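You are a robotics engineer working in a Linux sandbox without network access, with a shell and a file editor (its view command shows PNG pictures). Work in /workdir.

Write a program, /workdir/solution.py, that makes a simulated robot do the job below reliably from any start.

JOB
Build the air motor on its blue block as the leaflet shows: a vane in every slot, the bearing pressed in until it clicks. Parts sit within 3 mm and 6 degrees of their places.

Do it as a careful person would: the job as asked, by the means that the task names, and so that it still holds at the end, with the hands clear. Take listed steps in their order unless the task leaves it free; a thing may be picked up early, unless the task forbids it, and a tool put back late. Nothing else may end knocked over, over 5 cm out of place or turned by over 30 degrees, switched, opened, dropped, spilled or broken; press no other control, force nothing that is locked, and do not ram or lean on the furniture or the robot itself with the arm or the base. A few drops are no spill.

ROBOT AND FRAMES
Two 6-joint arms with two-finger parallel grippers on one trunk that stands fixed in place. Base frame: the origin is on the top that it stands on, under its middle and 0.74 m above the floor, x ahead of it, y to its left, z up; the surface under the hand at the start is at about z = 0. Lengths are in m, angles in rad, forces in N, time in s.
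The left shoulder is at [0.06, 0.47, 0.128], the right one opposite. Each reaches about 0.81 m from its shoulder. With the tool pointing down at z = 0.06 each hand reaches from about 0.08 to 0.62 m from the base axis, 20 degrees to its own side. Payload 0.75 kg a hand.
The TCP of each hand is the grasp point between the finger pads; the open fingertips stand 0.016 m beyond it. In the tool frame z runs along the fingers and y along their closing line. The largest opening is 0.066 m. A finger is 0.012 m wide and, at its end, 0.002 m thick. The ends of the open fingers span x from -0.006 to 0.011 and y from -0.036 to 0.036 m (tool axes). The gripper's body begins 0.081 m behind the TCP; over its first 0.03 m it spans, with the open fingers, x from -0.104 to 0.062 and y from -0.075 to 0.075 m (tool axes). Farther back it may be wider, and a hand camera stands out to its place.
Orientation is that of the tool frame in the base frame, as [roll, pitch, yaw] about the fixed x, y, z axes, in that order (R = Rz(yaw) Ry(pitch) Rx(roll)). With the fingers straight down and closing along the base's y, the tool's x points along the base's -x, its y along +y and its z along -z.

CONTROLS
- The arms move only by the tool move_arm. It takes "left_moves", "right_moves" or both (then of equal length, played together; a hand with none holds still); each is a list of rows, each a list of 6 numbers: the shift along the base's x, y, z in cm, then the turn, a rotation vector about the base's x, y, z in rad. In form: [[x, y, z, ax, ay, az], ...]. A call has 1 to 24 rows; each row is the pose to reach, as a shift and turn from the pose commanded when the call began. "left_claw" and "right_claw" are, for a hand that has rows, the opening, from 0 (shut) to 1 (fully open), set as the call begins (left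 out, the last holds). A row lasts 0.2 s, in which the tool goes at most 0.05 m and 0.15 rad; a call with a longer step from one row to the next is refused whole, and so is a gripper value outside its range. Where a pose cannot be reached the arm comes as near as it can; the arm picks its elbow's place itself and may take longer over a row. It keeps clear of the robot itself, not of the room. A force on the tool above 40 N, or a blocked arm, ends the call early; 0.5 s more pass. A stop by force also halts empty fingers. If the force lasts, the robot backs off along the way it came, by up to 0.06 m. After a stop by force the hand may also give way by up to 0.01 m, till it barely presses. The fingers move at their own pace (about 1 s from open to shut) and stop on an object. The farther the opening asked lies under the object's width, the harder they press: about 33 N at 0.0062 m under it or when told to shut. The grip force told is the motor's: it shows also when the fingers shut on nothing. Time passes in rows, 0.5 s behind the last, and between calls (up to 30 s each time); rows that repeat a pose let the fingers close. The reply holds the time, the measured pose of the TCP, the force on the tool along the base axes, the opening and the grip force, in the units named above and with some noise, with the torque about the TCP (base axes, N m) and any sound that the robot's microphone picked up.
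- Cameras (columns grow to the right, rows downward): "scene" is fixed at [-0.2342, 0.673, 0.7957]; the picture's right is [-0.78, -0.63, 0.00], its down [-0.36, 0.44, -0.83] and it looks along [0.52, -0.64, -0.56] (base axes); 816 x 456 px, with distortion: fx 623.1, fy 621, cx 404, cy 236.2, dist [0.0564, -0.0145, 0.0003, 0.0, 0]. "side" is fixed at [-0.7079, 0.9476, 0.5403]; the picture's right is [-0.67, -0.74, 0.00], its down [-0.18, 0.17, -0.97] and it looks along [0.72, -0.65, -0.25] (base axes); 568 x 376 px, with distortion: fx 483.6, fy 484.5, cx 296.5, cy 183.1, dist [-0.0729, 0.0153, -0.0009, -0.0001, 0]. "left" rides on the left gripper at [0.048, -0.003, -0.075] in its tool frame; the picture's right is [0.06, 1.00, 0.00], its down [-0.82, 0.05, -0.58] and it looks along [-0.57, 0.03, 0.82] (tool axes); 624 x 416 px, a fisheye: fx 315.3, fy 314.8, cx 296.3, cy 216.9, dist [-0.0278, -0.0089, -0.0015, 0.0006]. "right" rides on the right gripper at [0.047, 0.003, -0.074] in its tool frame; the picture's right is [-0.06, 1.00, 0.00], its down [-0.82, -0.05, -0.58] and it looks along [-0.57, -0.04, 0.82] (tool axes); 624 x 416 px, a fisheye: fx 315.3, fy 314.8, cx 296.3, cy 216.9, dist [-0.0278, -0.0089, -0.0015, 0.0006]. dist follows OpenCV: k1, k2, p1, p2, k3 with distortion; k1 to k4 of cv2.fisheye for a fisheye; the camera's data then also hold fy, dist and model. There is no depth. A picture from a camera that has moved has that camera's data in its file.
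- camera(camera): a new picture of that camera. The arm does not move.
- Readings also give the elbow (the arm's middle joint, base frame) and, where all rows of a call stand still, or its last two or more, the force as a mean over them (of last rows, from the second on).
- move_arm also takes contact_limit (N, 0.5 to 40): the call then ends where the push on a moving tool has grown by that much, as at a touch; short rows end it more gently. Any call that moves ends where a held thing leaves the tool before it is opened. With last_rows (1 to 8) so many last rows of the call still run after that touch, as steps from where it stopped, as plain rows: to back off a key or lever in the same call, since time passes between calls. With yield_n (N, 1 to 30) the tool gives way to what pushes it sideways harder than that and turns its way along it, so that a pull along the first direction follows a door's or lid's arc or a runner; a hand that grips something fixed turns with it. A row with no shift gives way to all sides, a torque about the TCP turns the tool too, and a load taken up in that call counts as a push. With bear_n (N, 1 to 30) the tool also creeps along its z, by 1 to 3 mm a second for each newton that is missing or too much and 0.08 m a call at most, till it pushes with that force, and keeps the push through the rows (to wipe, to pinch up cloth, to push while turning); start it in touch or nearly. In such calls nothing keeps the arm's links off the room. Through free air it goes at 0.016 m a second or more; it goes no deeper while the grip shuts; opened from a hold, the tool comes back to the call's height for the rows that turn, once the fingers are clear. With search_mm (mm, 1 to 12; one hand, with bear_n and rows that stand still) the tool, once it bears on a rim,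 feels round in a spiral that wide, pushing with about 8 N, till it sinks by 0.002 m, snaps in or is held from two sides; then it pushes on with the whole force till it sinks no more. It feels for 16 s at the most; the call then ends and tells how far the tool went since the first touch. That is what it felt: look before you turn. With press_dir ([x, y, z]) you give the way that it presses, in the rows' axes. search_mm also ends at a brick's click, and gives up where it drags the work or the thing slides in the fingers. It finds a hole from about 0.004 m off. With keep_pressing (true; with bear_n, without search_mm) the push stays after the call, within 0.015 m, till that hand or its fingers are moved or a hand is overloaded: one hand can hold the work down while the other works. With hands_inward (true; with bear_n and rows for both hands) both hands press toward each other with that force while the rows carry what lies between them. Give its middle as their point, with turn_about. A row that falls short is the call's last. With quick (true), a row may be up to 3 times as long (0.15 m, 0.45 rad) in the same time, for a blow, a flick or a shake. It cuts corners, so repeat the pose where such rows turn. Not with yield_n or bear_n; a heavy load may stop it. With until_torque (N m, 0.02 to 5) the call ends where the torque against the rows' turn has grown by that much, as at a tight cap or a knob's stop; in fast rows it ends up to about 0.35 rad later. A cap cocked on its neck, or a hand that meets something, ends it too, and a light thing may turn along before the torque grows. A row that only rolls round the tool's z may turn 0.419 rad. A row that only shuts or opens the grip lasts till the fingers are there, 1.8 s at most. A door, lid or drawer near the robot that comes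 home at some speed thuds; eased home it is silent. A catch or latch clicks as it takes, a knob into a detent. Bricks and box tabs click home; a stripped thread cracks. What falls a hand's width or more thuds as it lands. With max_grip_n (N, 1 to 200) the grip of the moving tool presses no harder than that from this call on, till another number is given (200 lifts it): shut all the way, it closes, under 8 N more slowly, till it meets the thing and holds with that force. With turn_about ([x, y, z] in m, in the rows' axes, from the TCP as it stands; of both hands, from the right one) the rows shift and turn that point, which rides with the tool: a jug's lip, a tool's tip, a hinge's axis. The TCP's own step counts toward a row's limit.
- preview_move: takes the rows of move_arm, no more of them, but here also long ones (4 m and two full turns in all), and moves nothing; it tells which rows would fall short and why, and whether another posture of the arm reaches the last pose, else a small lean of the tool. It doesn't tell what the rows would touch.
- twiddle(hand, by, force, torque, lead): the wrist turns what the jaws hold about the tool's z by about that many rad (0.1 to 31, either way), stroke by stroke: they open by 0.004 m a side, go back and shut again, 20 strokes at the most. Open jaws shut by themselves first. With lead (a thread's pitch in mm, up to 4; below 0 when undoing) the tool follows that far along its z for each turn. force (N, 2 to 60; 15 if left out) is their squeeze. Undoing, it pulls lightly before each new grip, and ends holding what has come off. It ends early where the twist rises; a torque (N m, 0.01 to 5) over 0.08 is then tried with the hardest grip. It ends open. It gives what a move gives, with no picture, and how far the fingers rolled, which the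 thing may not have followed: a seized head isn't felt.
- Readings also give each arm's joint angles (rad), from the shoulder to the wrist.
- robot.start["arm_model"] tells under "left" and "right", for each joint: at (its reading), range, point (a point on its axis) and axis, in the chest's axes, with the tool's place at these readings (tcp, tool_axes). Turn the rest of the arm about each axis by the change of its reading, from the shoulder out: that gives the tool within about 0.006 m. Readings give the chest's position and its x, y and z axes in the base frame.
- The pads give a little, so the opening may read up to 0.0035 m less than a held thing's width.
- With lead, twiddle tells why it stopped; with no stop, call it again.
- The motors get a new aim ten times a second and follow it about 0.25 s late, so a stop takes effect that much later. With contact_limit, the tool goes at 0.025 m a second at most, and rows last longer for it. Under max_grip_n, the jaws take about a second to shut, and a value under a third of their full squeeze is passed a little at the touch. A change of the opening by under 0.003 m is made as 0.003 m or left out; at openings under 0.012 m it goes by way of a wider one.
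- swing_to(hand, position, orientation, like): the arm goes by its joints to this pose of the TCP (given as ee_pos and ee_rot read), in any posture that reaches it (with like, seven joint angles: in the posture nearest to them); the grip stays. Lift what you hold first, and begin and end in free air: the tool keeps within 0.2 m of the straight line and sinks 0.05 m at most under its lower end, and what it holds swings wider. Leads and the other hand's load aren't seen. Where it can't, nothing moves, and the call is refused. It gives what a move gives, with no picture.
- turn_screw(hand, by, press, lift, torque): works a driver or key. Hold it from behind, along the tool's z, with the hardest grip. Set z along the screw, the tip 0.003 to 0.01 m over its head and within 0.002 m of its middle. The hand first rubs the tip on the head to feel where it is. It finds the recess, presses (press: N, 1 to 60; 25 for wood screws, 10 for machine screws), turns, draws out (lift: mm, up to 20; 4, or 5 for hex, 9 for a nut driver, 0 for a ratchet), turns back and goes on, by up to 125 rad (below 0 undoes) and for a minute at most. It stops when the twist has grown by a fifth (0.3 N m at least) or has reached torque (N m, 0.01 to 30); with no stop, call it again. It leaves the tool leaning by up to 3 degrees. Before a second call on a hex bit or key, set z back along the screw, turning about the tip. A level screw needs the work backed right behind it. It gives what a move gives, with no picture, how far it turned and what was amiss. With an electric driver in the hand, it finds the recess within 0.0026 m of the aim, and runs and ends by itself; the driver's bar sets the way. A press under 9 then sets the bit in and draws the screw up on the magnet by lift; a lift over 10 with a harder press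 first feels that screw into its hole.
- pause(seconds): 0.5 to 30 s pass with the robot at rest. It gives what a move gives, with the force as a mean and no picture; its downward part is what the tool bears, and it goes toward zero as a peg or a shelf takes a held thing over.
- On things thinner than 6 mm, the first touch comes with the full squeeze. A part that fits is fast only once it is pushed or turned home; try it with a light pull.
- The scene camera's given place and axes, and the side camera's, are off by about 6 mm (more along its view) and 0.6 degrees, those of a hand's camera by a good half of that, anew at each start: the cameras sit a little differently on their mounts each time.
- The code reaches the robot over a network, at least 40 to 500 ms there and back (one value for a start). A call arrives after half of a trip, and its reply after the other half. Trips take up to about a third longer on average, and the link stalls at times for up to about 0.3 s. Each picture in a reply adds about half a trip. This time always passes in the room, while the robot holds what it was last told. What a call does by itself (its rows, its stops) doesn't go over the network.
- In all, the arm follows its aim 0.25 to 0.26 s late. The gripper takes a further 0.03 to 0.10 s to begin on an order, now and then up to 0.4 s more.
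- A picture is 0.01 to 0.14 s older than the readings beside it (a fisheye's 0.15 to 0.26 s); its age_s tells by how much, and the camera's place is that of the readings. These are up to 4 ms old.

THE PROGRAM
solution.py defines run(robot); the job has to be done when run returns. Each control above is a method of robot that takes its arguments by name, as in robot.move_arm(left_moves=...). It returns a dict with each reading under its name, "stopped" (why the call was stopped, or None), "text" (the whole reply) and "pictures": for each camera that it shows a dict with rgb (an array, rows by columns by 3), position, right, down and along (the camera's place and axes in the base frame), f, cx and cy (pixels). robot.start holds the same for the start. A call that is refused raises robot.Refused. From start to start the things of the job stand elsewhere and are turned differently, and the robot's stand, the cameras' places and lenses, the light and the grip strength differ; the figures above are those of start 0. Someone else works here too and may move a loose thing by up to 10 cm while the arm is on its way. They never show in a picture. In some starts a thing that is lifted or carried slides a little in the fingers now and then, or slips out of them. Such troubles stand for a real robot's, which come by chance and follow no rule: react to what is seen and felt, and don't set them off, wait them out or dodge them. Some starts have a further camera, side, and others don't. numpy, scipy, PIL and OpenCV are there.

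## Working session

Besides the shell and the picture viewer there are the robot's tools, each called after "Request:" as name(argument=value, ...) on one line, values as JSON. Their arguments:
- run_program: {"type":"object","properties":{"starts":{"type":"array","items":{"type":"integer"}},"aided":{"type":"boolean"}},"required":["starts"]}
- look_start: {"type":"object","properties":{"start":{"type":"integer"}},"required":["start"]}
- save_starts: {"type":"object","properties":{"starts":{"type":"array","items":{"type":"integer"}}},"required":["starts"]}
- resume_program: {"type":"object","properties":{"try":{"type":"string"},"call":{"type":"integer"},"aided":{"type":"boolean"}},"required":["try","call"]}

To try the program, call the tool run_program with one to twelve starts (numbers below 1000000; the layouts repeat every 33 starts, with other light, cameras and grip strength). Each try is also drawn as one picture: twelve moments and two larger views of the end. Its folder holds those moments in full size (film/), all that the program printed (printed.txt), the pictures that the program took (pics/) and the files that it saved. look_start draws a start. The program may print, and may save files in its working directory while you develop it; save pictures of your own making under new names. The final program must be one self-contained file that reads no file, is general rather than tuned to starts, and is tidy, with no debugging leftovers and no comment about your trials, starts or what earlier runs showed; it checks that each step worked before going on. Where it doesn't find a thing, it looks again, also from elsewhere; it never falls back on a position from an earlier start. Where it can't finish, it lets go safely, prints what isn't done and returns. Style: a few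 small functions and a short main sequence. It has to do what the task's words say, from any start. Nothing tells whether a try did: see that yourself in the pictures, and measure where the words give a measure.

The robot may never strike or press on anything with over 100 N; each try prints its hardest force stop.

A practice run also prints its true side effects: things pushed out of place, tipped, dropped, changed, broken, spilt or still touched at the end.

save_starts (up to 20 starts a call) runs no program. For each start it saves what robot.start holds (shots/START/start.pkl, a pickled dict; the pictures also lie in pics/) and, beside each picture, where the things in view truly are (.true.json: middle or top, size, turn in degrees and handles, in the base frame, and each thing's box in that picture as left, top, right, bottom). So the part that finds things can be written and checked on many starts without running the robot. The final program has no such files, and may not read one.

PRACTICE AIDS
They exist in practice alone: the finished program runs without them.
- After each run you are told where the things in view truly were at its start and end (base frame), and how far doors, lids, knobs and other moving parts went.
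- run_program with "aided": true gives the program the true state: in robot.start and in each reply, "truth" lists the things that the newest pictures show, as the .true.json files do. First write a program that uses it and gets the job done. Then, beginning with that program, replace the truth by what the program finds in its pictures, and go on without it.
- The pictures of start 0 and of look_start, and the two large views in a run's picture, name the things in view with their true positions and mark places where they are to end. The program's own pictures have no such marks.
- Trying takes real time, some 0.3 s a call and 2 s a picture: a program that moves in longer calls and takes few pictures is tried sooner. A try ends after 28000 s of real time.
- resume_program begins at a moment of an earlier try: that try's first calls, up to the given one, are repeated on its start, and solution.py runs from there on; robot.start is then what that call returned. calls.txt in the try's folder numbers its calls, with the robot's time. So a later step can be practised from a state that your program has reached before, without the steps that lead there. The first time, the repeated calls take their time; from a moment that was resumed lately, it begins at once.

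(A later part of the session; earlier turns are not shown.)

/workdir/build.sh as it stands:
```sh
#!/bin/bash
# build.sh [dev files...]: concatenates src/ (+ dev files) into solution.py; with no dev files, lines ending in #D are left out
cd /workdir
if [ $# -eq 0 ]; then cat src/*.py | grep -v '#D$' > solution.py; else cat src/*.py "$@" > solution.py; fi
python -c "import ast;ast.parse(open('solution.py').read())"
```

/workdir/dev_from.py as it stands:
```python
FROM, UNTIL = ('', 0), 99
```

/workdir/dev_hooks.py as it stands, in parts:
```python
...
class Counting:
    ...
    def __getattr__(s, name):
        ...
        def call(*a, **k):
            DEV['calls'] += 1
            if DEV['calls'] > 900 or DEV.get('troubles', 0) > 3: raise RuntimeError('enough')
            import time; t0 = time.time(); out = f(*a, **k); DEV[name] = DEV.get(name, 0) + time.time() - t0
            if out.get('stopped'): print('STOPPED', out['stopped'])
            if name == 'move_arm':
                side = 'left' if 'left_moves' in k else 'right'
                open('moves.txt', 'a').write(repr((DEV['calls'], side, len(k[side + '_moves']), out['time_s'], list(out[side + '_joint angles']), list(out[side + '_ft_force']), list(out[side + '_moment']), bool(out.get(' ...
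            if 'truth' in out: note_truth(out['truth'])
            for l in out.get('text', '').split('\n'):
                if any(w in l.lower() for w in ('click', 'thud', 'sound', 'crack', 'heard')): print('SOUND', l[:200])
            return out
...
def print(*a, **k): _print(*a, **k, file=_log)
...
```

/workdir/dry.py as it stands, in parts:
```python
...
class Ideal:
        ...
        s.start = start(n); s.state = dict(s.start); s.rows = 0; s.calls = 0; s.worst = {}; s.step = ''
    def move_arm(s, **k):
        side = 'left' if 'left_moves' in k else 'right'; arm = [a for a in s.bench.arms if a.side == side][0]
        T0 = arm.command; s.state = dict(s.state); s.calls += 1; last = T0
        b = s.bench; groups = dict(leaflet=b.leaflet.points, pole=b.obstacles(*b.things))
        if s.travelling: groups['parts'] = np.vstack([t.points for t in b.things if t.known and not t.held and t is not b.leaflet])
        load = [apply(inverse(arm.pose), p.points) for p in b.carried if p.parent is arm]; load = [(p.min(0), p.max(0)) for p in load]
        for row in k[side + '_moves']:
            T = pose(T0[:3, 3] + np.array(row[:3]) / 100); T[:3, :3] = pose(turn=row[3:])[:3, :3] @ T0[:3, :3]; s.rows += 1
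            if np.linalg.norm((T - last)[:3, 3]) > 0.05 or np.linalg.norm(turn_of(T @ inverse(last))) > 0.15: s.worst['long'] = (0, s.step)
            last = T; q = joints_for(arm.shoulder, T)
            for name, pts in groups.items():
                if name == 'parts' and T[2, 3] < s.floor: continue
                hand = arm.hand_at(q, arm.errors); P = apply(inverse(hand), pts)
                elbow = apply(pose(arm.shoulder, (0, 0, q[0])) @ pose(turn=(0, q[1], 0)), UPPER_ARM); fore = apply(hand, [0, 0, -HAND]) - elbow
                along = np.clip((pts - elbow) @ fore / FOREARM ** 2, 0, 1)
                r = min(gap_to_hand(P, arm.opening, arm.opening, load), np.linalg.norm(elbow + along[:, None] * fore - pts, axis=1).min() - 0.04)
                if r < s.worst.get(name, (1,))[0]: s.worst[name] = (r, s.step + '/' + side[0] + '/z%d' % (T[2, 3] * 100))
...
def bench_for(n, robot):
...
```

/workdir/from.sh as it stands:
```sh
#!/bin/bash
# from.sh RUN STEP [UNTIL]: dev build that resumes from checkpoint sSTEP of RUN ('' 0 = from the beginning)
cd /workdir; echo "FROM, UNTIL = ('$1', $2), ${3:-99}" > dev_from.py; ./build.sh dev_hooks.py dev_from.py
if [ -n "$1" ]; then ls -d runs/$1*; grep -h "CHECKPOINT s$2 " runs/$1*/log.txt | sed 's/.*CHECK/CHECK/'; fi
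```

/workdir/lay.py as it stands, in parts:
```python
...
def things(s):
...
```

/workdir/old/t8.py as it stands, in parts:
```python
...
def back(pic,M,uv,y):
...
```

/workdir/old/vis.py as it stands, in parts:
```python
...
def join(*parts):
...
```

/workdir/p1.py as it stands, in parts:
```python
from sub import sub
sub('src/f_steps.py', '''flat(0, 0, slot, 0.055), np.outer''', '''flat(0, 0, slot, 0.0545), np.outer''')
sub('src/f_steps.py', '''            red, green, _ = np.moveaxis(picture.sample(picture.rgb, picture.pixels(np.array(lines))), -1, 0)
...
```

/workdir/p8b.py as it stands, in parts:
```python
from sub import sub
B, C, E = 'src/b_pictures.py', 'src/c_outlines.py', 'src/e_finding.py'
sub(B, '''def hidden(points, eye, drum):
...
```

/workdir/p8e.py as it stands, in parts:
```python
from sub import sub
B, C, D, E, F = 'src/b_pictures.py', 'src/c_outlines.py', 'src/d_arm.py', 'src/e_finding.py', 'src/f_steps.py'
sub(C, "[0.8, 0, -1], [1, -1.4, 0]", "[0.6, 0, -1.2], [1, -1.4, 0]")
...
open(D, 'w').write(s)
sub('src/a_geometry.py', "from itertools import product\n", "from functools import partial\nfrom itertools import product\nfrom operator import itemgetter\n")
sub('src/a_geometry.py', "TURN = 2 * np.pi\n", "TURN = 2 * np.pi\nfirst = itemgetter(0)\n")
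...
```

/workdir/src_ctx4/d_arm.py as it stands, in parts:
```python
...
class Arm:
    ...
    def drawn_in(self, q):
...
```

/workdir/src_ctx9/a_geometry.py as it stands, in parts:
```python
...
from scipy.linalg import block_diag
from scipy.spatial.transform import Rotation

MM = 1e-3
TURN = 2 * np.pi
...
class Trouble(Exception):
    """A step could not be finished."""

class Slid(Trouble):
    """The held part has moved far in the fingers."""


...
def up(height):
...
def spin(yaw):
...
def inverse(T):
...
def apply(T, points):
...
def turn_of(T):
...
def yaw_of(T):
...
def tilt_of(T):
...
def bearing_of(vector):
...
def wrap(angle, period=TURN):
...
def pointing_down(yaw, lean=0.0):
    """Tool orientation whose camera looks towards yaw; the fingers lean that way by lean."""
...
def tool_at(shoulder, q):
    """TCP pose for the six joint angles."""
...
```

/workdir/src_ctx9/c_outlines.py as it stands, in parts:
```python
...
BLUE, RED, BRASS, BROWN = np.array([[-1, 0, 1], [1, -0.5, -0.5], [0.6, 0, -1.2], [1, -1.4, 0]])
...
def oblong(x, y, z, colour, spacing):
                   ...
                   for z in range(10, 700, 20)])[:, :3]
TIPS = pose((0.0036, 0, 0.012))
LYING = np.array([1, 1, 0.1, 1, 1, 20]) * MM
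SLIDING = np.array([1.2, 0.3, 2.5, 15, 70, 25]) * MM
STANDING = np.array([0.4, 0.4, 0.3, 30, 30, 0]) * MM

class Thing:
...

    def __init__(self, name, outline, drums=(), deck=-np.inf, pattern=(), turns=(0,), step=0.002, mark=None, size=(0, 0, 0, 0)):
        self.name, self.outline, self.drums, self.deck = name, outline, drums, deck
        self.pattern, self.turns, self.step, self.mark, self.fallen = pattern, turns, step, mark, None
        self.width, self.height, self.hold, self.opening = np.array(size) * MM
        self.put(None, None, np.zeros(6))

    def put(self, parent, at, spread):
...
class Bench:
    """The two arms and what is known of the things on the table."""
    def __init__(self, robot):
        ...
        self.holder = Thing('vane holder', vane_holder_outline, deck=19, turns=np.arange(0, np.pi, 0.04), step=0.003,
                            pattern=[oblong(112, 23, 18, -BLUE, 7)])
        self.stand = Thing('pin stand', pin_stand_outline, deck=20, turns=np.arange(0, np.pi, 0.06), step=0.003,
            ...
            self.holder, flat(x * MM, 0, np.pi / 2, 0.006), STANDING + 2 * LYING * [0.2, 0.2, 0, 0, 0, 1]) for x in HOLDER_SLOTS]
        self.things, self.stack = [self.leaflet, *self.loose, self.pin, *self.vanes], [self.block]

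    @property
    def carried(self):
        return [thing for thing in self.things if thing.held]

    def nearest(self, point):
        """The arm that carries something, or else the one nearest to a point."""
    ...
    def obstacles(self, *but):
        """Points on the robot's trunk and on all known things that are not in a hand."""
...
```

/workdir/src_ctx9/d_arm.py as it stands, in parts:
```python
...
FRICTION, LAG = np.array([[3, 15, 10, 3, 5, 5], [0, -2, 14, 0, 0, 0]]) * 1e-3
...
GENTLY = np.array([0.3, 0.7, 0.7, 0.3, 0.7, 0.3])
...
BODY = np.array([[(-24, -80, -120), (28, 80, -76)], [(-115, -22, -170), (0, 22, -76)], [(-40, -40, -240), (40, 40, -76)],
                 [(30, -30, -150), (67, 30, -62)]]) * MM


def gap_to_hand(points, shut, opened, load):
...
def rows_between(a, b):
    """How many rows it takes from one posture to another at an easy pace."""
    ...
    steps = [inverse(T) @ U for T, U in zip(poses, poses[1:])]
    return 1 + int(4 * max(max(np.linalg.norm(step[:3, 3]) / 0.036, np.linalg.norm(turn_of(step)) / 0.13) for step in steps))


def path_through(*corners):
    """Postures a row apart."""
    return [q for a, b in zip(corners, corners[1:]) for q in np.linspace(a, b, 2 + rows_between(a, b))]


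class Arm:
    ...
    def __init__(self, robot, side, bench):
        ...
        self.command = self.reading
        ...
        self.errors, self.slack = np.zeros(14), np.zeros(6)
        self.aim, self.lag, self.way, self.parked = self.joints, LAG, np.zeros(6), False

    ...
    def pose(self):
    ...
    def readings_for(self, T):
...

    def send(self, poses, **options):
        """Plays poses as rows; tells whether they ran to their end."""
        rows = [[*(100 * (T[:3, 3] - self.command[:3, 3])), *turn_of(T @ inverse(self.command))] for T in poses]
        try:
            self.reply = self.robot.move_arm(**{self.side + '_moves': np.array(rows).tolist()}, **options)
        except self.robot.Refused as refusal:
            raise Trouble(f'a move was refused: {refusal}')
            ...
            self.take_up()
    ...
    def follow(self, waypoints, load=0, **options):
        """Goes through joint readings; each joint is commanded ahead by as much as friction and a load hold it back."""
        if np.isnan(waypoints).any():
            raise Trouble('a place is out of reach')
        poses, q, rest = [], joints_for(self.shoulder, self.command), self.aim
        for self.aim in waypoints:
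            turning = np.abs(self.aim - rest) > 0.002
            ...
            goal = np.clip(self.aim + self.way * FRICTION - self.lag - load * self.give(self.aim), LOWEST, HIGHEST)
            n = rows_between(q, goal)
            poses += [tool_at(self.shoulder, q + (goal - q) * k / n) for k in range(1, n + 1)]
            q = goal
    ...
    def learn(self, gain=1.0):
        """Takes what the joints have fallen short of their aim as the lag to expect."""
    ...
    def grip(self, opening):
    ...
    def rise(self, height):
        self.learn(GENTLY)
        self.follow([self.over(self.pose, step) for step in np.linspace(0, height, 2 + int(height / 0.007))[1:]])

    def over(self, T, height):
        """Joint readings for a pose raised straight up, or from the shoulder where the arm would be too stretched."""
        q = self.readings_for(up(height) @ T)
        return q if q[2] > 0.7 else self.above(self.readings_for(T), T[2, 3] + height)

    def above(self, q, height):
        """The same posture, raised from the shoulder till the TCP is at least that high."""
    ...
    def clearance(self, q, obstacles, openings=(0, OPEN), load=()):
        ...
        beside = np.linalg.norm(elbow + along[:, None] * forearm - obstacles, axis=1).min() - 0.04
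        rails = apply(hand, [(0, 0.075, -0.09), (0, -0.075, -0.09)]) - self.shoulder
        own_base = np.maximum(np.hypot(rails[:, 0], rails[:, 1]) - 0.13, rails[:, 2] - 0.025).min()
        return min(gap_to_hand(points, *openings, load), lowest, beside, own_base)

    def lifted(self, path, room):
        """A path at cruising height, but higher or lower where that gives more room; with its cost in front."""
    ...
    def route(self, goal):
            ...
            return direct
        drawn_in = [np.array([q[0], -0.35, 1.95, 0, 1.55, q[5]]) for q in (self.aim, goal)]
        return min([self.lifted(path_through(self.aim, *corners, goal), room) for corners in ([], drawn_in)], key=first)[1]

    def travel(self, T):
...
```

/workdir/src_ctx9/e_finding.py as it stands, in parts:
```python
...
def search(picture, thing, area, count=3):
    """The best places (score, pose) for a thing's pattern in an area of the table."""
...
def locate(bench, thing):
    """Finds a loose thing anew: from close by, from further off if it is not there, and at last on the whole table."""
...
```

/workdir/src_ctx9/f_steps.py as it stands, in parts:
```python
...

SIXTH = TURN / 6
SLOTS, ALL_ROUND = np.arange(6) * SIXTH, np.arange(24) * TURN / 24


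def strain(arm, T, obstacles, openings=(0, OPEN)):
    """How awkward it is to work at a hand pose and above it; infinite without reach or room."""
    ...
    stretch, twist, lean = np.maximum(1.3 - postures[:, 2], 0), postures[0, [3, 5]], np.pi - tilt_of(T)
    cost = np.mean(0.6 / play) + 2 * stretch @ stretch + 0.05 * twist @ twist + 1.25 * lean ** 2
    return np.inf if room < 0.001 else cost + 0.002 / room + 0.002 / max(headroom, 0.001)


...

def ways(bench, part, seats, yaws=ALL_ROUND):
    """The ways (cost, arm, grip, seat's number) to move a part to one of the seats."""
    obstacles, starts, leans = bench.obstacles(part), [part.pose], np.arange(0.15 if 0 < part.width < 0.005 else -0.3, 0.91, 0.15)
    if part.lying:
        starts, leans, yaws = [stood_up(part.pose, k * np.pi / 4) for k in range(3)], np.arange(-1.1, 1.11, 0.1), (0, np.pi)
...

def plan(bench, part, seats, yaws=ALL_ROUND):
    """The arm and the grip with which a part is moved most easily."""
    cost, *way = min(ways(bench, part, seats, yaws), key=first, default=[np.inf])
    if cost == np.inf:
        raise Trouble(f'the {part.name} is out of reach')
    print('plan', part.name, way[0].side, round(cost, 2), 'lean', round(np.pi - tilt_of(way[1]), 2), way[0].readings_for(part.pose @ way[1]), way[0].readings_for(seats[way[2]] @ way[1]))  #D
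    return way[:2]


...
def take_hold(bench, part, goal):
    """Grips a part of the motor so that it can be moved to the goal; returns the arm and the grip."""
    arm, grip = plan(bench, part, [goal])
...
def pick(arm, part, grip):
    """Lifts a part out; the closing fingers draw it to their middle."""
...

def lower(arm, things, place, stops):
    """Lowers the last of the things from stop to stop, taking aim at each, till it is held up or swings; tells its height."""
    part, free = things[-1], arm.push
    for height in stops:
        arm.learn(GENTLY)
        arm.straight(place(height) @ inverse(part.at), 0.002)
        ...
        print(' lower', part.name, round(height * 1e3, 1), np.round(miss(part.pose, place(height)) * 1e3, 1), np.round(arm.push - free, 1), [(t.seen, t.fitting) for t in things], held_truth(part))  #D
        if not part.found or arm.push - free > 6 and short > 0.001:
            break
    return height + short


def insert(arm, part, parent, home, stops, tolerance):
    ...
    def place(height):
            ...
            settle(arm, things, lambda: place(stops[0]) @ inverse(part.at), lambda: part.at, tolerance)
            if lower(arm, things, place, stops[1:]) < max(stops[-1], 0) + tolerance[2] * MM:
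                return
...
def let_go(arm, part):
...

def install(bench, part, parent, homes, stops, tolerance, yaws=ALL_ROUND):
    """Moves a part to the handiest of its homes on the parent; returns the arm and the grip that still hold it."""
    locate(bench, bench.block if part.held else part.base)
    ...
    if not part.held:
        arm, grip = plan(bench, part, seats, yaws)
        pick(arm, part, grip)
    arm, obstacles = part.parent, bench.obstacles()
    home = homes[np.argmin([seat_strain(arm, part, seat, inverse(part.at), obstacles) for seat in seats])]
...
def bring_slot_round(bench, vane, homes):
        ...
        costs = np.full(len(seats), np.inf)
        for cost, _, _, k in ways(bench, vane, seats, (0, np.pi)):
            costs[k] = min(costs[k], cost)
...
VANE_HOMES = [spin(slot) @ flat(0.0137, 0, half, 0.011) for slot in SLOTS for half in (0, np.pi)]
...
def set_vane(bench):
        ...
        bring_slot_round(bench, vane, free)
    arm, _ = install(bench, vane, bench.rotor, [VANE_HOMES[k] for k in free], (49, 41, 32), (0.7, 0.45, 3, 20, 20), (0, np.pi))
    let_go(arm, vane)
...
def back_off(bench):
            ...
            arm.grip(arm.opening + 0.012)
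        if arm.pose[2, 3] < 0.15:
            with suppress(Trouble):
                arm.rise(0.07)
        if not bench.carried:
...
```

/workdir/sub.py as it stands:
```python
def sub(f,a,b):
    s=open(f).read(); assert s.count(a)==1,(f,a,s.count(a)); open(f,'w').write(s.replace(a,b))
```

```bash
cd /workdir && cat > p10a.py <<'EOF'
from sub import sub
A, F = 'src/d_arm.py', 'src/f_steps.py'
sub(A, '''    return 1 + int(4 * max(max(np.linalg.norm(step[:3, 3]) / 0.036, np.linalg.norm(turn_of(step)) / 0.13) for step in steps))
''', '''    most = max(max(np.linalg.norm(step[:3, 3]) / 0.036, np.linalg.norm(turn_of(step)) / 0.13) for step in steps)
    return max(4 * most, abs(a[2] - b[2]) / 0.18)
''')
sub(A, 'np.linspace(a, b, 2 + rows_between(a, b))', 'np.linspace(a, b, 3 + int(rows_between(a, b)))')
sub(A, '''        """Goes through joint readings; each joint is commanded ahead by as much as friction and a load hold it back."""
''', '''        """Goes through joint readings; each joint is commanded ahead by as much as friction and a load hold it back.

        A stretched arm goes slowly, as its friction then reads as a large force.
        """
''')
sub(A, '            n = rows_between(q, goal)\n', '            n = 1 + int(rows_between(q, goal) / np.clip((min(q[2], goal[2]) - 0.55) / 0.6, 0.25, 1))\n')
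sub(A, '''        self.learn(GENTLY)
        self.follow([self.over(self.pose, step) for step in np.linspace(0, height, 2 + int(height / 0.007))[1:]])
''', '''        way = [self.over(self.pose, step) for step in np.linspace(0, height, 2 + int(height / 0.007))[1:]]
        for stretch in np.array_split(way, 1 + (height > 0.05)):
            self.learn(GENTLY)
            self.follow(stretch)
''')
sub(A, '''        """Joint readings for a pose raised straight up, or from the shoulder where the arm would be too stretched."""
        q = self.readings_for(up(height) @ T)
        return q if q[2] > 0.7 else self.above(self.readings_for(T), T[2, 3] + height)
''', '''        """Joint readings for a pose raised straight up, and from the shoulder once the arm is too stretched for that."""
        for straight in np.linspace(height, 0, 12):
            q = self.readings_for(up(straight) @ T)
            if q[2] > 0.72:
                break
        return q if straight == height else self.above(q, T[2, 3] + height)
''')
sub(A, '''        rails = apply(hand, [(0, 0.075, -0.09), (0, -0.075, -0.09)]) - self.shoulder
        own_base = np.maximum(np.hypot(rails[:, 0], rails[:, 1]) - 0.13, rails[:, 2] - 0.025).min()
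''', '''        x, y, z = (apply(hand, CORNERS) - self.shoulder).T
        own_base = np.maximum(np.hypot(x, y) - [0.125, 0.125, 0.125, 0.056 - 0.85 * z[3]], z - 0.025).min()
''')
sub(A, '''                 [(30, -30, -150), (67, 30, -62)]]) * MM
''', '''                 [(30, -30, -150), (67, 30, -62)]]) * MM
CORNERS = np.array([(28, 80, -76), (28, -80, -76), (-110, 0, -76), (67, 0, -62)]) * MM
''')
sub(A, "self.aim, self.lag, self.way, self.parked = self.joints, LAG, np.zeros(6), False", "self.aim, self.lag, self.way = self.joints, LAG, np.zeros(6)\n        self.parked, self.mishaps = False, []")
sub(F, '''    cost = np.mean(0.6 / play) + 2 * stretch @ stretch + 0.05 * twist @ twist + 1.25 * lean ** 2
''', '''    cost = np.mean(0.6 / play) + 2 * stretch @ stretch + 0.05 * twist @ twist + 1.25 * lean ** 2
    cost += sum(np.abs(q - postures[0]).max() < 0.12 for q in arm.mishaps)
''')
sub(F, '''        if arm.pose[2, 3] < 0.15:
            with''', '''        if arm.pose[2, 3] < 0.15:
            arm.mishaps.append(arm.joints)
            with''')
sub(F, '''def lower(arm, things, place, stops):
    """Lowers the last of the things from stop to stop, taking aim at each, till it is held up or swings; tells its height."""
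    part, free = things[-1], arm.push
    for height in stops:
''', '''def lower(arm, things, place, stops, enough):
    """Lowers the last of the things from stop to stop, taking aim at each; fails if it is held up or swings too early."""
    part, free = things[-1], arm.push
    for height in [*stops, stops[-1], stops[-1]]:
''')
sub(F, '''        if not part.found or arm.push - free > 6 and short > 0.001:
            break
    return height + short
''', '''        if not part.found or arm.push - free > 6 and short > 0.001 or height == stops[-1] and height + short < enough:
            break
    return height + short < enough
''')
sub(F, "if lower(arm, things, place, stops[1:]) < max(stops[-1], 0) + tolerance[2] * MM:", "if lower(arm, things, place, stops[1:], max(stops[-1], 0) + tolerance[2] * MM):")
EOF
PYTHONPATH=. python p10a.py && sed -i 's/        if not hasattr(t, .fallen.): t.fallen = f.fallen/    for a in b.arms: a.mishaps = getattr(a, "mishaps", [])/' dev_hooks.py && grep -n "mishaps" dev_hooks.py && ./from.sh '' 0 && (OMP_NUM_THREADS=1 timeout 550 python dry.py 17 25 19 0 11 31 21 15 29 12 26 8 | cut -c1-260)
```

```text
132:    for a in b.arms: a.mishaps = getattr(a, "mishaps", [])
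17 rows 3179 cpu 42 pole 11 set_plate/l/z2 part 9 set_vane/r/z16 | p:l2 c:r3 p:r3 r:l2 v:r3 v:r3 v:r5 r:l2 v:r3 r:l2 v:r3 r:l2 v:r3 f:l1 b:r3 r:l0
25 rows 3313 cpu 38 part 9 set_plate/r/z15 | p:l2 c:r3 p:r3 r:l2 v:r3 v:r3 r:l3 v:r3 r:l3 v:r3 r:l3 v:r3 r:l3 v:r3 f:r8 b:r3 r:l2
19 rows 3303 cpu 34 part 9 set_vane/r/z16 | p:l2 c:r8 p:l3 r:l2 v:l3 v:l5 v:r8 r:l2 v:r8 r:l2 v:r8 r:l2 v:r8 f:l1 b:r8 r:l2
0 rows 2450 cpu 30 part 10 set_vane/r/z16 | p:r3 c:r3 p:r0 r:r0 v:r3 v:r3 v:r3 v:r3 v:r3 r:r0 v:r3 f:r2 b:r0 r:r0
11 rows 2508 cpu 27 part 9 set_vane/r/z16 | p:l6 c:r0 p:r0 r:r5 v:r3 v:r2 v:r3 v:r2 v:r2 v:r2 f:r0 b:r2 r:r0
31 rows 2486 cpu 30 part 8 set_vane/r/z16 | p:r3 c:r0 p:r0 r:r6 v:r3 v:r2 v:r3 v:r3 v:r2 v:r2 f:r2 b:r0 r:r0
21 rows 1981 cpu 18 part 10 set_vane/r/z16 | p:l6 c:r0 p:r0 r:r3 v:r3 v:r3 v:r3 v:r3 v:r3 TROUBLE set_vane the vane is out of reach
15 rows 3292 cpu 29 part 9 set_vane/r/z16 | p:l5 c:l3 p:r5 r:l5 v:r5 v:r5 r:l5 v:r5 r:l5 v:r5 r:l5 v:r5 r:l5 v:r5 f:r5 b:r5 r:r6
29 rows 2839 cpu 37 part 8 set_vane/r/z16 | p:l2 c:l2 p:r2 r:l0 v:r3 v:r3 v:r3 v:r2 v:r2 r:l2 v:r3 f:r2 b:r2 r:l0
12 rows 2477 cpu 25 part 9 set_vane/r/z16 | p:r2 c:r0 p:r0 r:r9 v:r3 v:r3 v:r2 v:r2 v:r3 v:r2 f:r0 b:r0 r:r0
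26 rows 2114 cpu 25 part 10 set_vane/r/z16 | p:l2 c:l3 p:l0 r:l0 v:r3 v:r3 v:r3 v:r2 r:l2 v:r3 TROUBLE set_vane the vane is out of reach
8 rows 2487 cpu 31 part 9 set_vane/r/z16 | p:r6 c:r0 p:r0 r:r5 v:r3 v:r3 v:r3 v:r3 v:r2 v:r2 f:r0 b:r0 r:r0
```

```bash
cd /workdir && cat > t33.py <<'EOF'
from dry import *
for n in range(33):
    b = bench_for(n, Ideal(n))
    for v in b.vanes + [b.pin]:
        arm = b.nearest(v.pose[:3,3]); d = v.pose[:3,3]-arm.shoulder
        r = np.hypot(*d[:2])
        if r < 0.19:
            print(n, v.name, round(r,3), 'bearing %.2f'%bearing_of(d), 'rel yaw %.0f'%np.degrees(wrap(yaw_of(v.pose)-bearing_of(d), np.pi)), 'best', round(min([w[0] for w in ways(b, v, [up(0.032)@b.block.pose@up(.0203)@h for h in VANE_HOMES], (0,np.pi) if v.name=='vane' else ALL_ROUND)] or [99]),2))
EOF
python t33.py
```

```text
3 vane 0.176 bearing 1.07 rel yaw -30 best 1.85
7 vane 0.168 bearing 0.97 rel yaw -57 best 0.95
7 vane 0.14 bearing 0.83 rel yaw -49 best 1.51
10 vane 0.172 bearing 0.86 rel yaw -43 best 1.5
11 vane 0.187 bearing 0.82 rel yaw -30 best 1.84
11 vane 0.172 bearing 0.64 rel yaw -20 best 1.53
11 vane 0.164 bearing 0.43 rel yaw -8 best 0.7
11 vane 0.163 bearing 0.21 rel yaw 5 best 0.67
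12 vane 0.185 bearing 0.06 rel yaw -18 best 0.67
12 vane 0.177 bearing -0.14 rel yaw -7 best 0.65
12 vane 0.176 bearing -0.34 rel yaw 5 best 0.66
14 vane 0.168 bearing 0.85 rel yaw -54 best 1.04
14 vane 0.14 bearing 0.70 rel yaw -45 best 1.56
20 vane 0.166 bearing 1.36 rel yaw 76 best 2.03
21 vane 0.185 bearing 0.94 rel yaw -36 best 1.62
21 vane 0.166 bearing 0.77 rel yaw -26 best 2.19
21 vane 0.154 bearing 0.56 rel yaw -14 best 99
22 vane 0.172 bearing 0.62 rel yaw -57 best 0.94
26 vane 0.182 bearing 0.94 rel yaw -43 best 1.47
26 vane 0.16 bearing 0.78 rel yaw -33 best 1.78
26 vane 0.143 bearing 0.57 rel yaw -21 best 99
27 vane 0.185 bearing 0.70 rel yaw -14 best 2.17
27 vane 0.179 bearing 0.50 rel yaw -3 best 2.12
30 vane 0.167 bearing 1.22 rel yaw 76 best 1.87
31 vane 0.187 bearing 0.36 rel yaw -32 best 1.76
31 vane 0.171 bearing 0.18 rel yaw -22 best 3.11
31 vane 0.162 bearing -0.03 rel yaw -10 best 0.77
31 vane 0.16 bearing -0.25 rel yaw 3 best 0.7
32 vane 0.188 bearing 0.99 rel yaw -25 best 0.77
32 vane 0.176 bearing 0.81 rel yaw -14 best 0.67
```

```bash
cd /workdir && cat > dev_prev2.py <<'EOF'
def run(robot):
    log = open('log.txt', 'w', buffering=1)
    b = Bench(robot); arm = b.arms[0]
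    def preview(poses):
        rows = [[*(100 * (T[:3, 3] - arm.command[:3, 3])), *turn_of(T @ inverse(arm.command))] for T in poses]
        try: r = robot.preview_move(right_moves=np.array(rows).tolist())
        except robot.Refused as e: return 'REFUSED %s' % e
        if not getattr(arm, 'told', 0): arm.told = 1; print('K', r, file=log)
        return r['text']
    for opening, bearing, z in ((0.02, 0.6, 0.054), (0.02, 0.0, 0.054), (0.02, 0.6, 0.085), (0.02, 0.6, 0.018), (0.066, 0.6, 0.018), (0.066, 0.6, 0.054)):
        arm.grip(opening)
        for lean in (-0.3, 0, 0.15, 0.3, 0.6):
          for yaw in (0, -10, -20, -30, -50, -90, 130, 150):
            R = pointing_down(bearing + np.radians(yaw), lean)
            rs = np.arange(0.25, 0.09, -0.007)
            u = np.array([np.cos(bearing), np.sin(bearing), 0]); s = arm.shoulder * [1, 1, 0]
            t = preview([pose(s + u * 0.3 + [0, 0, 0.15]) @ R] + [pose(s + u * r + [0, 0, z]) @ R for r in rs])
            m = re.search(r'\(row (\d+): ([^;]*); short by ([\d.]+)', t)
            print('P', (opening, bearing, z, lean, yaw) + ((round(float(rs[int(m[1]) - 2] + float(m[3])), 3), int(m[1]), m[2]) if m else (0, 0, t[:100])), file=log)
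EOF
./build.sh dev_prev2.py
```

```text
(no output)
```

Request:
run_program(starts=[0], aided=true)

```text
start 0: the program ran to its end; ended at 20 s after 246 calls; force stops 0; side effects: none; picture: runs/057_start0/film.png
truly, at the start (base frame, m): motor bench block middle [0.304, -0.149, 0.017], turned 176.0 degrees; motor cylinder middle [0.36, -0.007, 0.023], turned 37.0 degrees; dowel pin middle [0.164, 0.082, 0.039], turned -120.0 degrees; motor rotor middle [0.117, -0.018, 0.042], turned -88.0 degrees; rotor vane middle [0.266, -0.291, 0.028], turned 23.0 degrees; rotor vane middle [0.279, -0.324, 0.028], turned 23.0 degrees; rotor vane middle [0.293, -0.357, 0.028], turned 23.0 degrees; rotor vane middle [0.307, -0.391, 0.028], turned 23.0 degrees; rotor vane middle [0.321, -0.424, 0.028], turned 23.0 degrees; rotor vane middle [0.335, -0.457, 0.028], turned 23.0 degrees; front end plate middle [0.127, -0.32, 0.006], turned 47.0 degrees; ball bearing middle [0.512, -0.399, 0.004], turned 157.0 degrees; vane holder middle [0.3, -0.374, 0.009], turned -67.0 degrees; fuse stand middle [0.275, 0.74, 0.007], turned 0.0 degrees; air motor leaflet middle [0.565, -0.068, 0.133], turned -88.0 degrees
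truly, at the end (base frame, m): motor bench block middle [0.304, -0.149, 0.017], turned 176.0 degrees; motor cylinder middle [0.36, -0.007, 0.023], turned 37.0 degrees; dowel pin middle [0.164, 0.082, 0.039], turned -120.0 degrees; motor rotor middle [0.117, -0.018, 0.042], turned -88.0 degrees; rotor vane middle [0.266, -0.291, 0.028], turned 23.0 degrees; rotor vane middle [0.279, -0.324, 0.028], turned 23.0 degrees; rotor vane middle [0.293, -0.357, 0.028], turned 23.0 degrees; rotor vane middle [0.307, -0.391, 0.028], turned 23.0 degrees; rotor vane middle [0.321, -0.424, 0.028], turned 23.0 degrees; rotor vane middle [0.335, -0.457, 0.028], turned 23.0 degrees; front end plate middle [0.127, -0.32, 0.006], turned 47.0 degrees; ball bearing middle [0.512, -0.399, 0.004], turned 157.0 degrees; vane holder middle [0.3, -0.374, 0.009], turned -67.0 degrees; fuse stand middle [0.275, 0.74, 0.007], turned 0.0 degrees; air motor leaflet middle [0.565, -0.068, 0.133], turned -88.0 degrees
```

```bash
cd /workdir && grep '^K' runs/057_start0/log.txt | cut -c1-900; python - <<'EOF'
import collections
D=collections.OrderedDict(); why=collections.Counter()
for l in open('runs/057_start0/log.txt'):
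    if l[0]=='P':
        o,b,z,lean,yaw,r,row,w=eval(l[2:]); D.setdefault((o,b,z,lean),[]).append('%3d%s'%(r*1e3, {True:'j'}.get('joint' in w,' '))); why[w[:40]]+=1
for k,v in D.items(): print(k,' '.join(v))
print(why)
EOF
```

```text
K {'stopped': None, 'text': "right hand would fall short: row 20, 21, 22, 23, 24 (row 20: the arm would meet the robot's body; short by 0.009 m and 0.0 rad; no clear posture reaches the last pose from here)", 'right hand would fall short': "row 20, 21, 22, 23, 24 (row 20: the arm would meet the robot's body; short by 0.009 m and 0.0 rad; no clear posture reaches the last pose from here)", 'truth': [{'name': 'motor bench block', 'centre': [0.304, -0.149, 0.017], 'size': [0.12, 0.11, 0.034], 'yaw': 176.0, 'tilt': 0, 'foot_top_z': [0.0, 0.034]}, {'name': 'motor cylinder', 'centre': [0.36, -0.007, 0.023], 'size': [0.058, 0.058, 0.045], 'yaw': 37.0, 'tilt': 0, 'foot_top_z': [0.0, 0.045]}, {'name': 'dowel pin', 'centre': [0.164, 0.082, 0.039], 'size': [0.004, 0.004, 0.068], 'yaw': -120.0, 'tilt': 0, 'foot_top_z': [0.005, 0.073]}, {'name': 'motor rotor', 'centre': [0.117, -0.018, 0.042], 'size'
(0.02, 0.6, 0.054, -0.3) 133  135  137  139  146  148  162  131j
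(0.02, 0.6, 0.054, 0) 135  137  142  147  152  148  152  128j
(0.02, 0.6, 0.054, 0.15) 139  142  147  151  156  148  148  127j
(0.02, 0.6, 0.054, 0.3) 145  147  152  157  161  148  145  126j
(0.02, 0.6, 0.054, 0.6) 168  172  178  181  178  148  139  123j
(0.02, 0.0, 0.054, -0.3) 126  127  131  135  140  146  153  154 
(0.02, 0.0, 0.054, 0) 130  135  140  143  145  143  145  143 
(0.02, 0.0, 0.054, 0.15) 135  140  145  148  148  141  141  138 
(0.02, 0.0, 0.054, 0.3) 140  147  152  154  153  144  139  135 
(0.02, 0.0, 0.054, 0.6) 194  187  173  173  171  146  134  127 
(0.02, 0.6, 0.085, -0.3) 132  135  136  137  138  135  134  131j
(0.02, 0.6, 0.085, 0) 130  131  134  135  138  135  134  128j
(0.02, 0.6, 0.085, 0.15) 128  131  133  135  138  135  134  127j
(0.02, 0.6, 0.085, 0.3) 127  131  133  135  138  135  134  126j
(0.02, 0.6, 0.085, 0.6) 144  142  141  147  151  138  137  123j
(0.02, 0.6, 0.018, -0.3) 129  132  137  144  154  157  173  131j
(0.02, 0.6, 0.018, 0) 146  149  154  160  165  158  163  128j
(0.02, 0.6, 0.018, 0.15) 181  181  177  170  171  158  158  127j
(0.02, 0.6, 0.018, 0.3) 204  202  195  183  174  157  151  126j
(0.02, 0.6, 0.018, 0.6) 235  216  207  204  215  176  139  123j
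(0.066, 0.6, 0.018, -0.3) 121  128  137  145  166  179  191  131j
(0.066, 0.6, 0.018, 0) 136  145  153  163  181  179  179  128j
(0.066, 0.6, 0.018, 0.15) 181  181  177  171  186  179  172  127j
(0.066, 0.6, 0.018, 0.3) 204  202  195  183  192  179  163  126j
(0.066, 0.6, 0.018, 0.6) 235  216  207  204  215  178  151  123j
(0.066, 0.6, 0.054, -0.3) 126  132  139  145  159  171  178  131j
(0.066, 0.6, 0.054, 0) 126  133  142  150  167  171  166  128j
(0.066, 0.6, 0.054, 0.15) 130  138  146  155  172  171  162  127j
(0.066, 0.6, 0.054, 0.3) 136  143  151  161  177  171  158  126j
(0.066, 0.6, 0.054, 0.6) 167  168  178  188  197  171  153  123j
Counter({"the arm would meet the robot's body": 213, 'joint 6 at its end (1 is at the shoulder': 25, "the arm can't take that pose from this p": 2})
```

```bash
cd /workdir && cat > p10b.py <<'EOF'
from sub import sub
C, A, F = 'src/c_outlines.py', 'src/d_arm.py', 'src/f_steps.py'
sub(A, '''        x, y, z = (apply(hand, CORNERS) - self.shoulder).T
        own_base = np.maximum(np.hypot(x, y) - [0.125, 0.125, 0.125, 0.056 - 0.85 * z[3]], z - 0.025).min()
''', '''        x, y, z = (apply(hand, [(0, 0.075, -0.09), (0, -0.075, -0.09)]) - self.shoulder).T
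        own_base = np.maximum(np.hypot(x, y) - 0.13, z - 0.025).min()
''')
sub(A, '''CORNERS = np.array([(28, 80, -76), (28, -80, -76), (-110, 0, -76), (67, 0, -62)]) * MM
''', '')
sub(A, '''def path_through(*corners):''', '''def drawn_in(q):
    return np.array([q[0], -0.35, 1.95, 0, 1.55, q[5]])


def path_through(*corners):''')
sub(A, '''        drawn_in = [np.array([q[0], -0.35, 1.95, 0, 1.55, q[5]]) for q in (self.aim, goal)]
        return min([self.lifted(path_through(self.aim, *corners, goal), room) for corners in ([], drawn_in)], key=first)[1]
''', '''        paths = path_through(self.aim, goal), path_through(self.aim, drawn_in(self.aim), drawn_in(goal), goal)
        return min([self.lifted(path, room) for path in paths], key=first)[1]
''')
sub(A, '''    def send(self, poses, **options):
        """Plays poses as rows; tells whether they ran to their end."""
        rows = [[*(100 * (T[:3, 3] - self.command[:3, 3])), *turn_of(T @ inverse(self.command))] for T in poses]
        try:
            self.reply = self.robot.move_arm(**{self.side + '_moves': np.array(rows).tolist()}, **options)
''', '''    def rows(self, poses):
        rows = [[*(100 * (T[:3, 3] - self.command[:3, 3])), *turn_of(T @ inverse(self.command))] for T in poses]
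        return {self.side + '_moves': np.array(rows).tolist()}

    def admits(self, T):
        """Whether a pose is so far from the arm's own base that the robot goes there, with a little to spare."""
        inward = (self.shoulder - T[:3, 3]) * [1, 1, 0]
        if np.linalg.norm(inward) > 0.26:
            return True
        down = [self.over(pose(0.03 * inward) @ T, height) for height in (0.1, -0.003)]
        way = [*np.linspace(drawn_in(self.aim), drawn_in(down[0]), 6), *np.linspace(drawn_in(down[0]), down[0], 4), down[1]]
        return 'fall short' not in self.robot.preview_move(**self.rows([tool_at(self.shoulder, q) for q in way]))['text']

    def send(self, poses, **options):
        """Plays poses as rows; tells whether they ran to their end."""
        try:
            self.reply = self.robot.move_arm(**self.rows(poses), **options)
''')
sub(C, '''    def __init__(self, name, outline, drums=(), deck=-np.inf, pattern=(), turns=(0,), step=0.002, mark=None, size=(0, 0, 0, 0)):
''', '''    def __init__(self, name, outline, drums=(), deck=-np.inf, pattern=(), turns=(0,), step=0.002, mark=None, size=(0, 0, 0, 0)):
''')
sub(C, '''        self.width, self.height, self.hold, self.opening = np.array(size) * MM
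''', '''        self.width, self.height, self.hold, self.opening = np.array(size) * MM
        self.sides = ALL_ROUND if drums else (0, np.pi)
''')
sub(C, '''TIPS = pose((0.0036, 0, 0.012))
''', '''TIPS = pose((0.0036, 0, 0.012))
SIXTH = TURN / 6
SLOTS, ALL_ROUND = np.arange(6) * SIXTH, np.arange(24) * TURN / 24
''')
sub(F, '''SIXTH = TURN / 6
SLOTS, ALL_ROUND = np.arange(6) * SIXTH, np.arange(24) * TURN / 24


''', '')
sub(C, "pattern=[oblong(112, 23, 18, -BLUE, 7)])", "pattern=[oblong(112, 23, 18, -BLUE, 7)], size=(46, 18, 11, 60))")
sub(C, '''[self.block]

    @property
    def carried''', '''[self.block]
        self.movable = [self.holder, self.cylinder, self.plate, self.bearing]

    @property
    def carried''')
sub(F, '''def ways(bench, part, seats, yaws=ALL_ROUND):''', '''def ways(bench, part, seats):''')
sub(F, '''    obstacles, starts, leans = bench.obstacles(part), [part.pose], np.arange(0.15 if 0 < part.width < 0.005 else -0.3, 0.91, 0.15)
''', '''    obstacles, slender = bench.obstacles(part), 0 < part.width < 0.005
    starts, leans, yaws = [part.pose], np.arange(0.15 if slender else -0.3, 0.91, 0.15), part.sides
''')
sub(F, '''def plan(bench, part, seats, yaws=ALL_ROUND):
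    """The arm and the grip with which a part is moved most easily."""
    cost, *way = min(ways(bench, part, seats, yaws), key=first, default=[np.inf])
    if cost == np.inf:
        raise Trouble(f'the {part.name} is out of reach')
    print('plan', part.name, way[0].side, round(cost, 2), 'lean', round(np.pi - tilt_of(way[1]), 2), way[0].readings_for(part.pose @ way[1]), way[0].readings_for(seats[way[2]] @ way[1]))  #D
    return way[:2]
''', '''def plan(bench, part, seats):
    """The arm and the grip with which a part is moved most easily."""
    for cost, arm, grip, _ in sorted(ways(bench, part, seats), key=first):
        if cost < np.inf and arm.admits(part.pose @ grip):
            print('plan', part.name, arm.side, round(cost, 2), 'lean', round(np.pi - tilt_of(grip), 2), arm.readings_for(part.pose @ grip), arm.readings_for(seats[_] @ grip))  #D
            return arm, grip
    raise OutOfReach(f'the {part.name} is out of reach')
''')
sub('src/a_geometry.py', '''class Slid(Trouble):''', '''class OutOfReach(Trouble):
    """No grip takes a part from where it stands to its place."""


class Slid(Trouble):''')
sub(F, '''    """Grips a part of the motor so that it can be moved to the goal; returns the arm and the grip."""''', '''    """Grips a thing so that it can be moved to the goal without lifting it; returns the arm and the grip."""''')
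sub(F, '''def install(bench, part, parent, homes, stops, tolerance, yaws=ALL_ROUND):
''', '''def draw_out(bench, thing):
    """Slides a thing that stands too close to the robot a little towards the block, past its neighbours."""
    others = KDTree(bench.obstacles(*[other for other in bench.things if other.base is thing])[:, :2])
    shifts = [pose(apply(spin(way), [0.03, 0, 0])) for way in ALL_ROUND]
    goal = min(shifts, key=lambda shift: np.linalg.norm((shift @ thing.pose - bench.block.pose)[:2, 3])
               - 20 * min(others.query(apply(shift, thing.points)[:, :2])[0].min(), 0.012)) @ thing.pose
    arm, grip = take_hold(bench, thing, goal)
    bench.movable.remove(thing)
    arm.straight(up(0.002) @ goal @ grip)
    let_go(arm, thing.put(None, goal, LYING))
    locate(bench, thing)


def fetch(bench, part, seats):
    try:
        arm, grip = plan(bench, part, seats)
    except OutOfReach:
        if part.base not in bench.movable:
            raise
        draw_out(bench, part.base)
        arm, grip = plan(bench, part, seats)
    pick(arm, part, grip)


def install(bench, part, parent, homes, stops, tolerance):
''')
sub(F, '''        arm, grip = plan(bench, part, seats, yaws)
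        pick(arm, part, grip)
''', '''        fetch(bench, part, seats)
''')
sub(F, "ways(bench, vane, seats, (0, np.pi))", "ways(bench, vane, seats)")
sub(F, "(0.7, 0.45, 3, 20, 20), (0, np.pi))", "(0.7, 0.45, 3, 20, 20))")
sub('src/a_geometry.py', 'from scipy.spatial.transform', 'from scipy.spatial import KDTree\nfrom scipy.spatial.transform')
EOF
PYTHONPATH=. python p10b.py && python - <<'EOF'
s=open('/workdir/dry.py').read()
s=s.replace("    def move_arm(s, **k):","""    def preview_move(s, **k):
        side = 'left' if 'left_moves' in k else 'right'; arm = [a for a in s.bench.arms if a.side == side][0]
        row = k[side + '_moves'][-1]; p = arm.command[:3, 3] + np.array(row[:3]) / 100
        return dict(text='fall short' if np.hypot(*(p - arm.shoulder)[:2]) < (0.15 if p[2] > 0.04 else 0.13) else '')
    def move_arm(s, **k):""",1)
open('/workdir/dry.py','w').write(s)
EOF
./from.sh '' 0 && (OMP_NUM_THREADS=1 timeout 550 python dry.py 26 7 14 21 25 17 | cut -c1-260)
```

```text
26 rows 2889 cpu 41 part 10 set_vane/r/z16 | p:l2 c:l3 p:l0 r:l0 v:r3 v:r3 v:r3 v:r2 v:r2 r:l2 v:r0 v:r2 f:l2 b:r2 r:l0
7 rows 2657 cpu 34 part 10 set_vane/r/z16 | p:r8 c:r1 p:r0 r:r0 v:r3 v:r3 v:r3 v:r3 v:r3 r:r0 v:r0 v:r3 f:r0 b:r0 r:r0
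14 rows 2692 cpu 28 part 10 set_vane/r/z16 | p:r5 c:r0 p:r0 r:l5 v:r3 v:r3 v:r3 v:r3 v:r3 r:r0 v:r0 v:r3 f:r0 b:r0 r:r0
21 rows 2613 cpu 28 part 9 set_vane/r/z16 | p:l6 c:r0 p:r0 r:r3 v:r3 v:r3 v:r3 v:r2 v:r2 r:r2 v:r2 f:r0 b:r0 r:r0
25 rows 3291 cpu 38 part 10 set_vane/r/z16 | p:l2 c:r3 p:r3 r:l2 v:r3 v:r3 r:l3 v:r3 r:l3 v:r3 r:l3 v:r3 r:l3 v:r3 f:r2 b:r3 r:l2
17 rows 3162 cpu 37 pole 11 set_plate/l/z2 part 9 set_vane/r/z16 | p:l2 c:r3 p:r3 r:l2 v:r3 v:r3 v:r5 r:l2 v:r3 r:l2 v:r3 r:l2 v:r3 f:l1 b:r3 r:l0
```

```bash
cd /workdir && sed -i "s/DEV\['calls'\] > 900 or DEV.get('troubles', 0) > 3/DEV['calls'] > 1200 or DEV.get('troubles', 0) > 5/" dev_hooks.py && ./from.sh '' 0; df -h /workdir | tail -1; du -sh runs/054_start39
```

```text
/dev/vda        252G  3.6G   78G   5% /
190M	runs/054_start39
```

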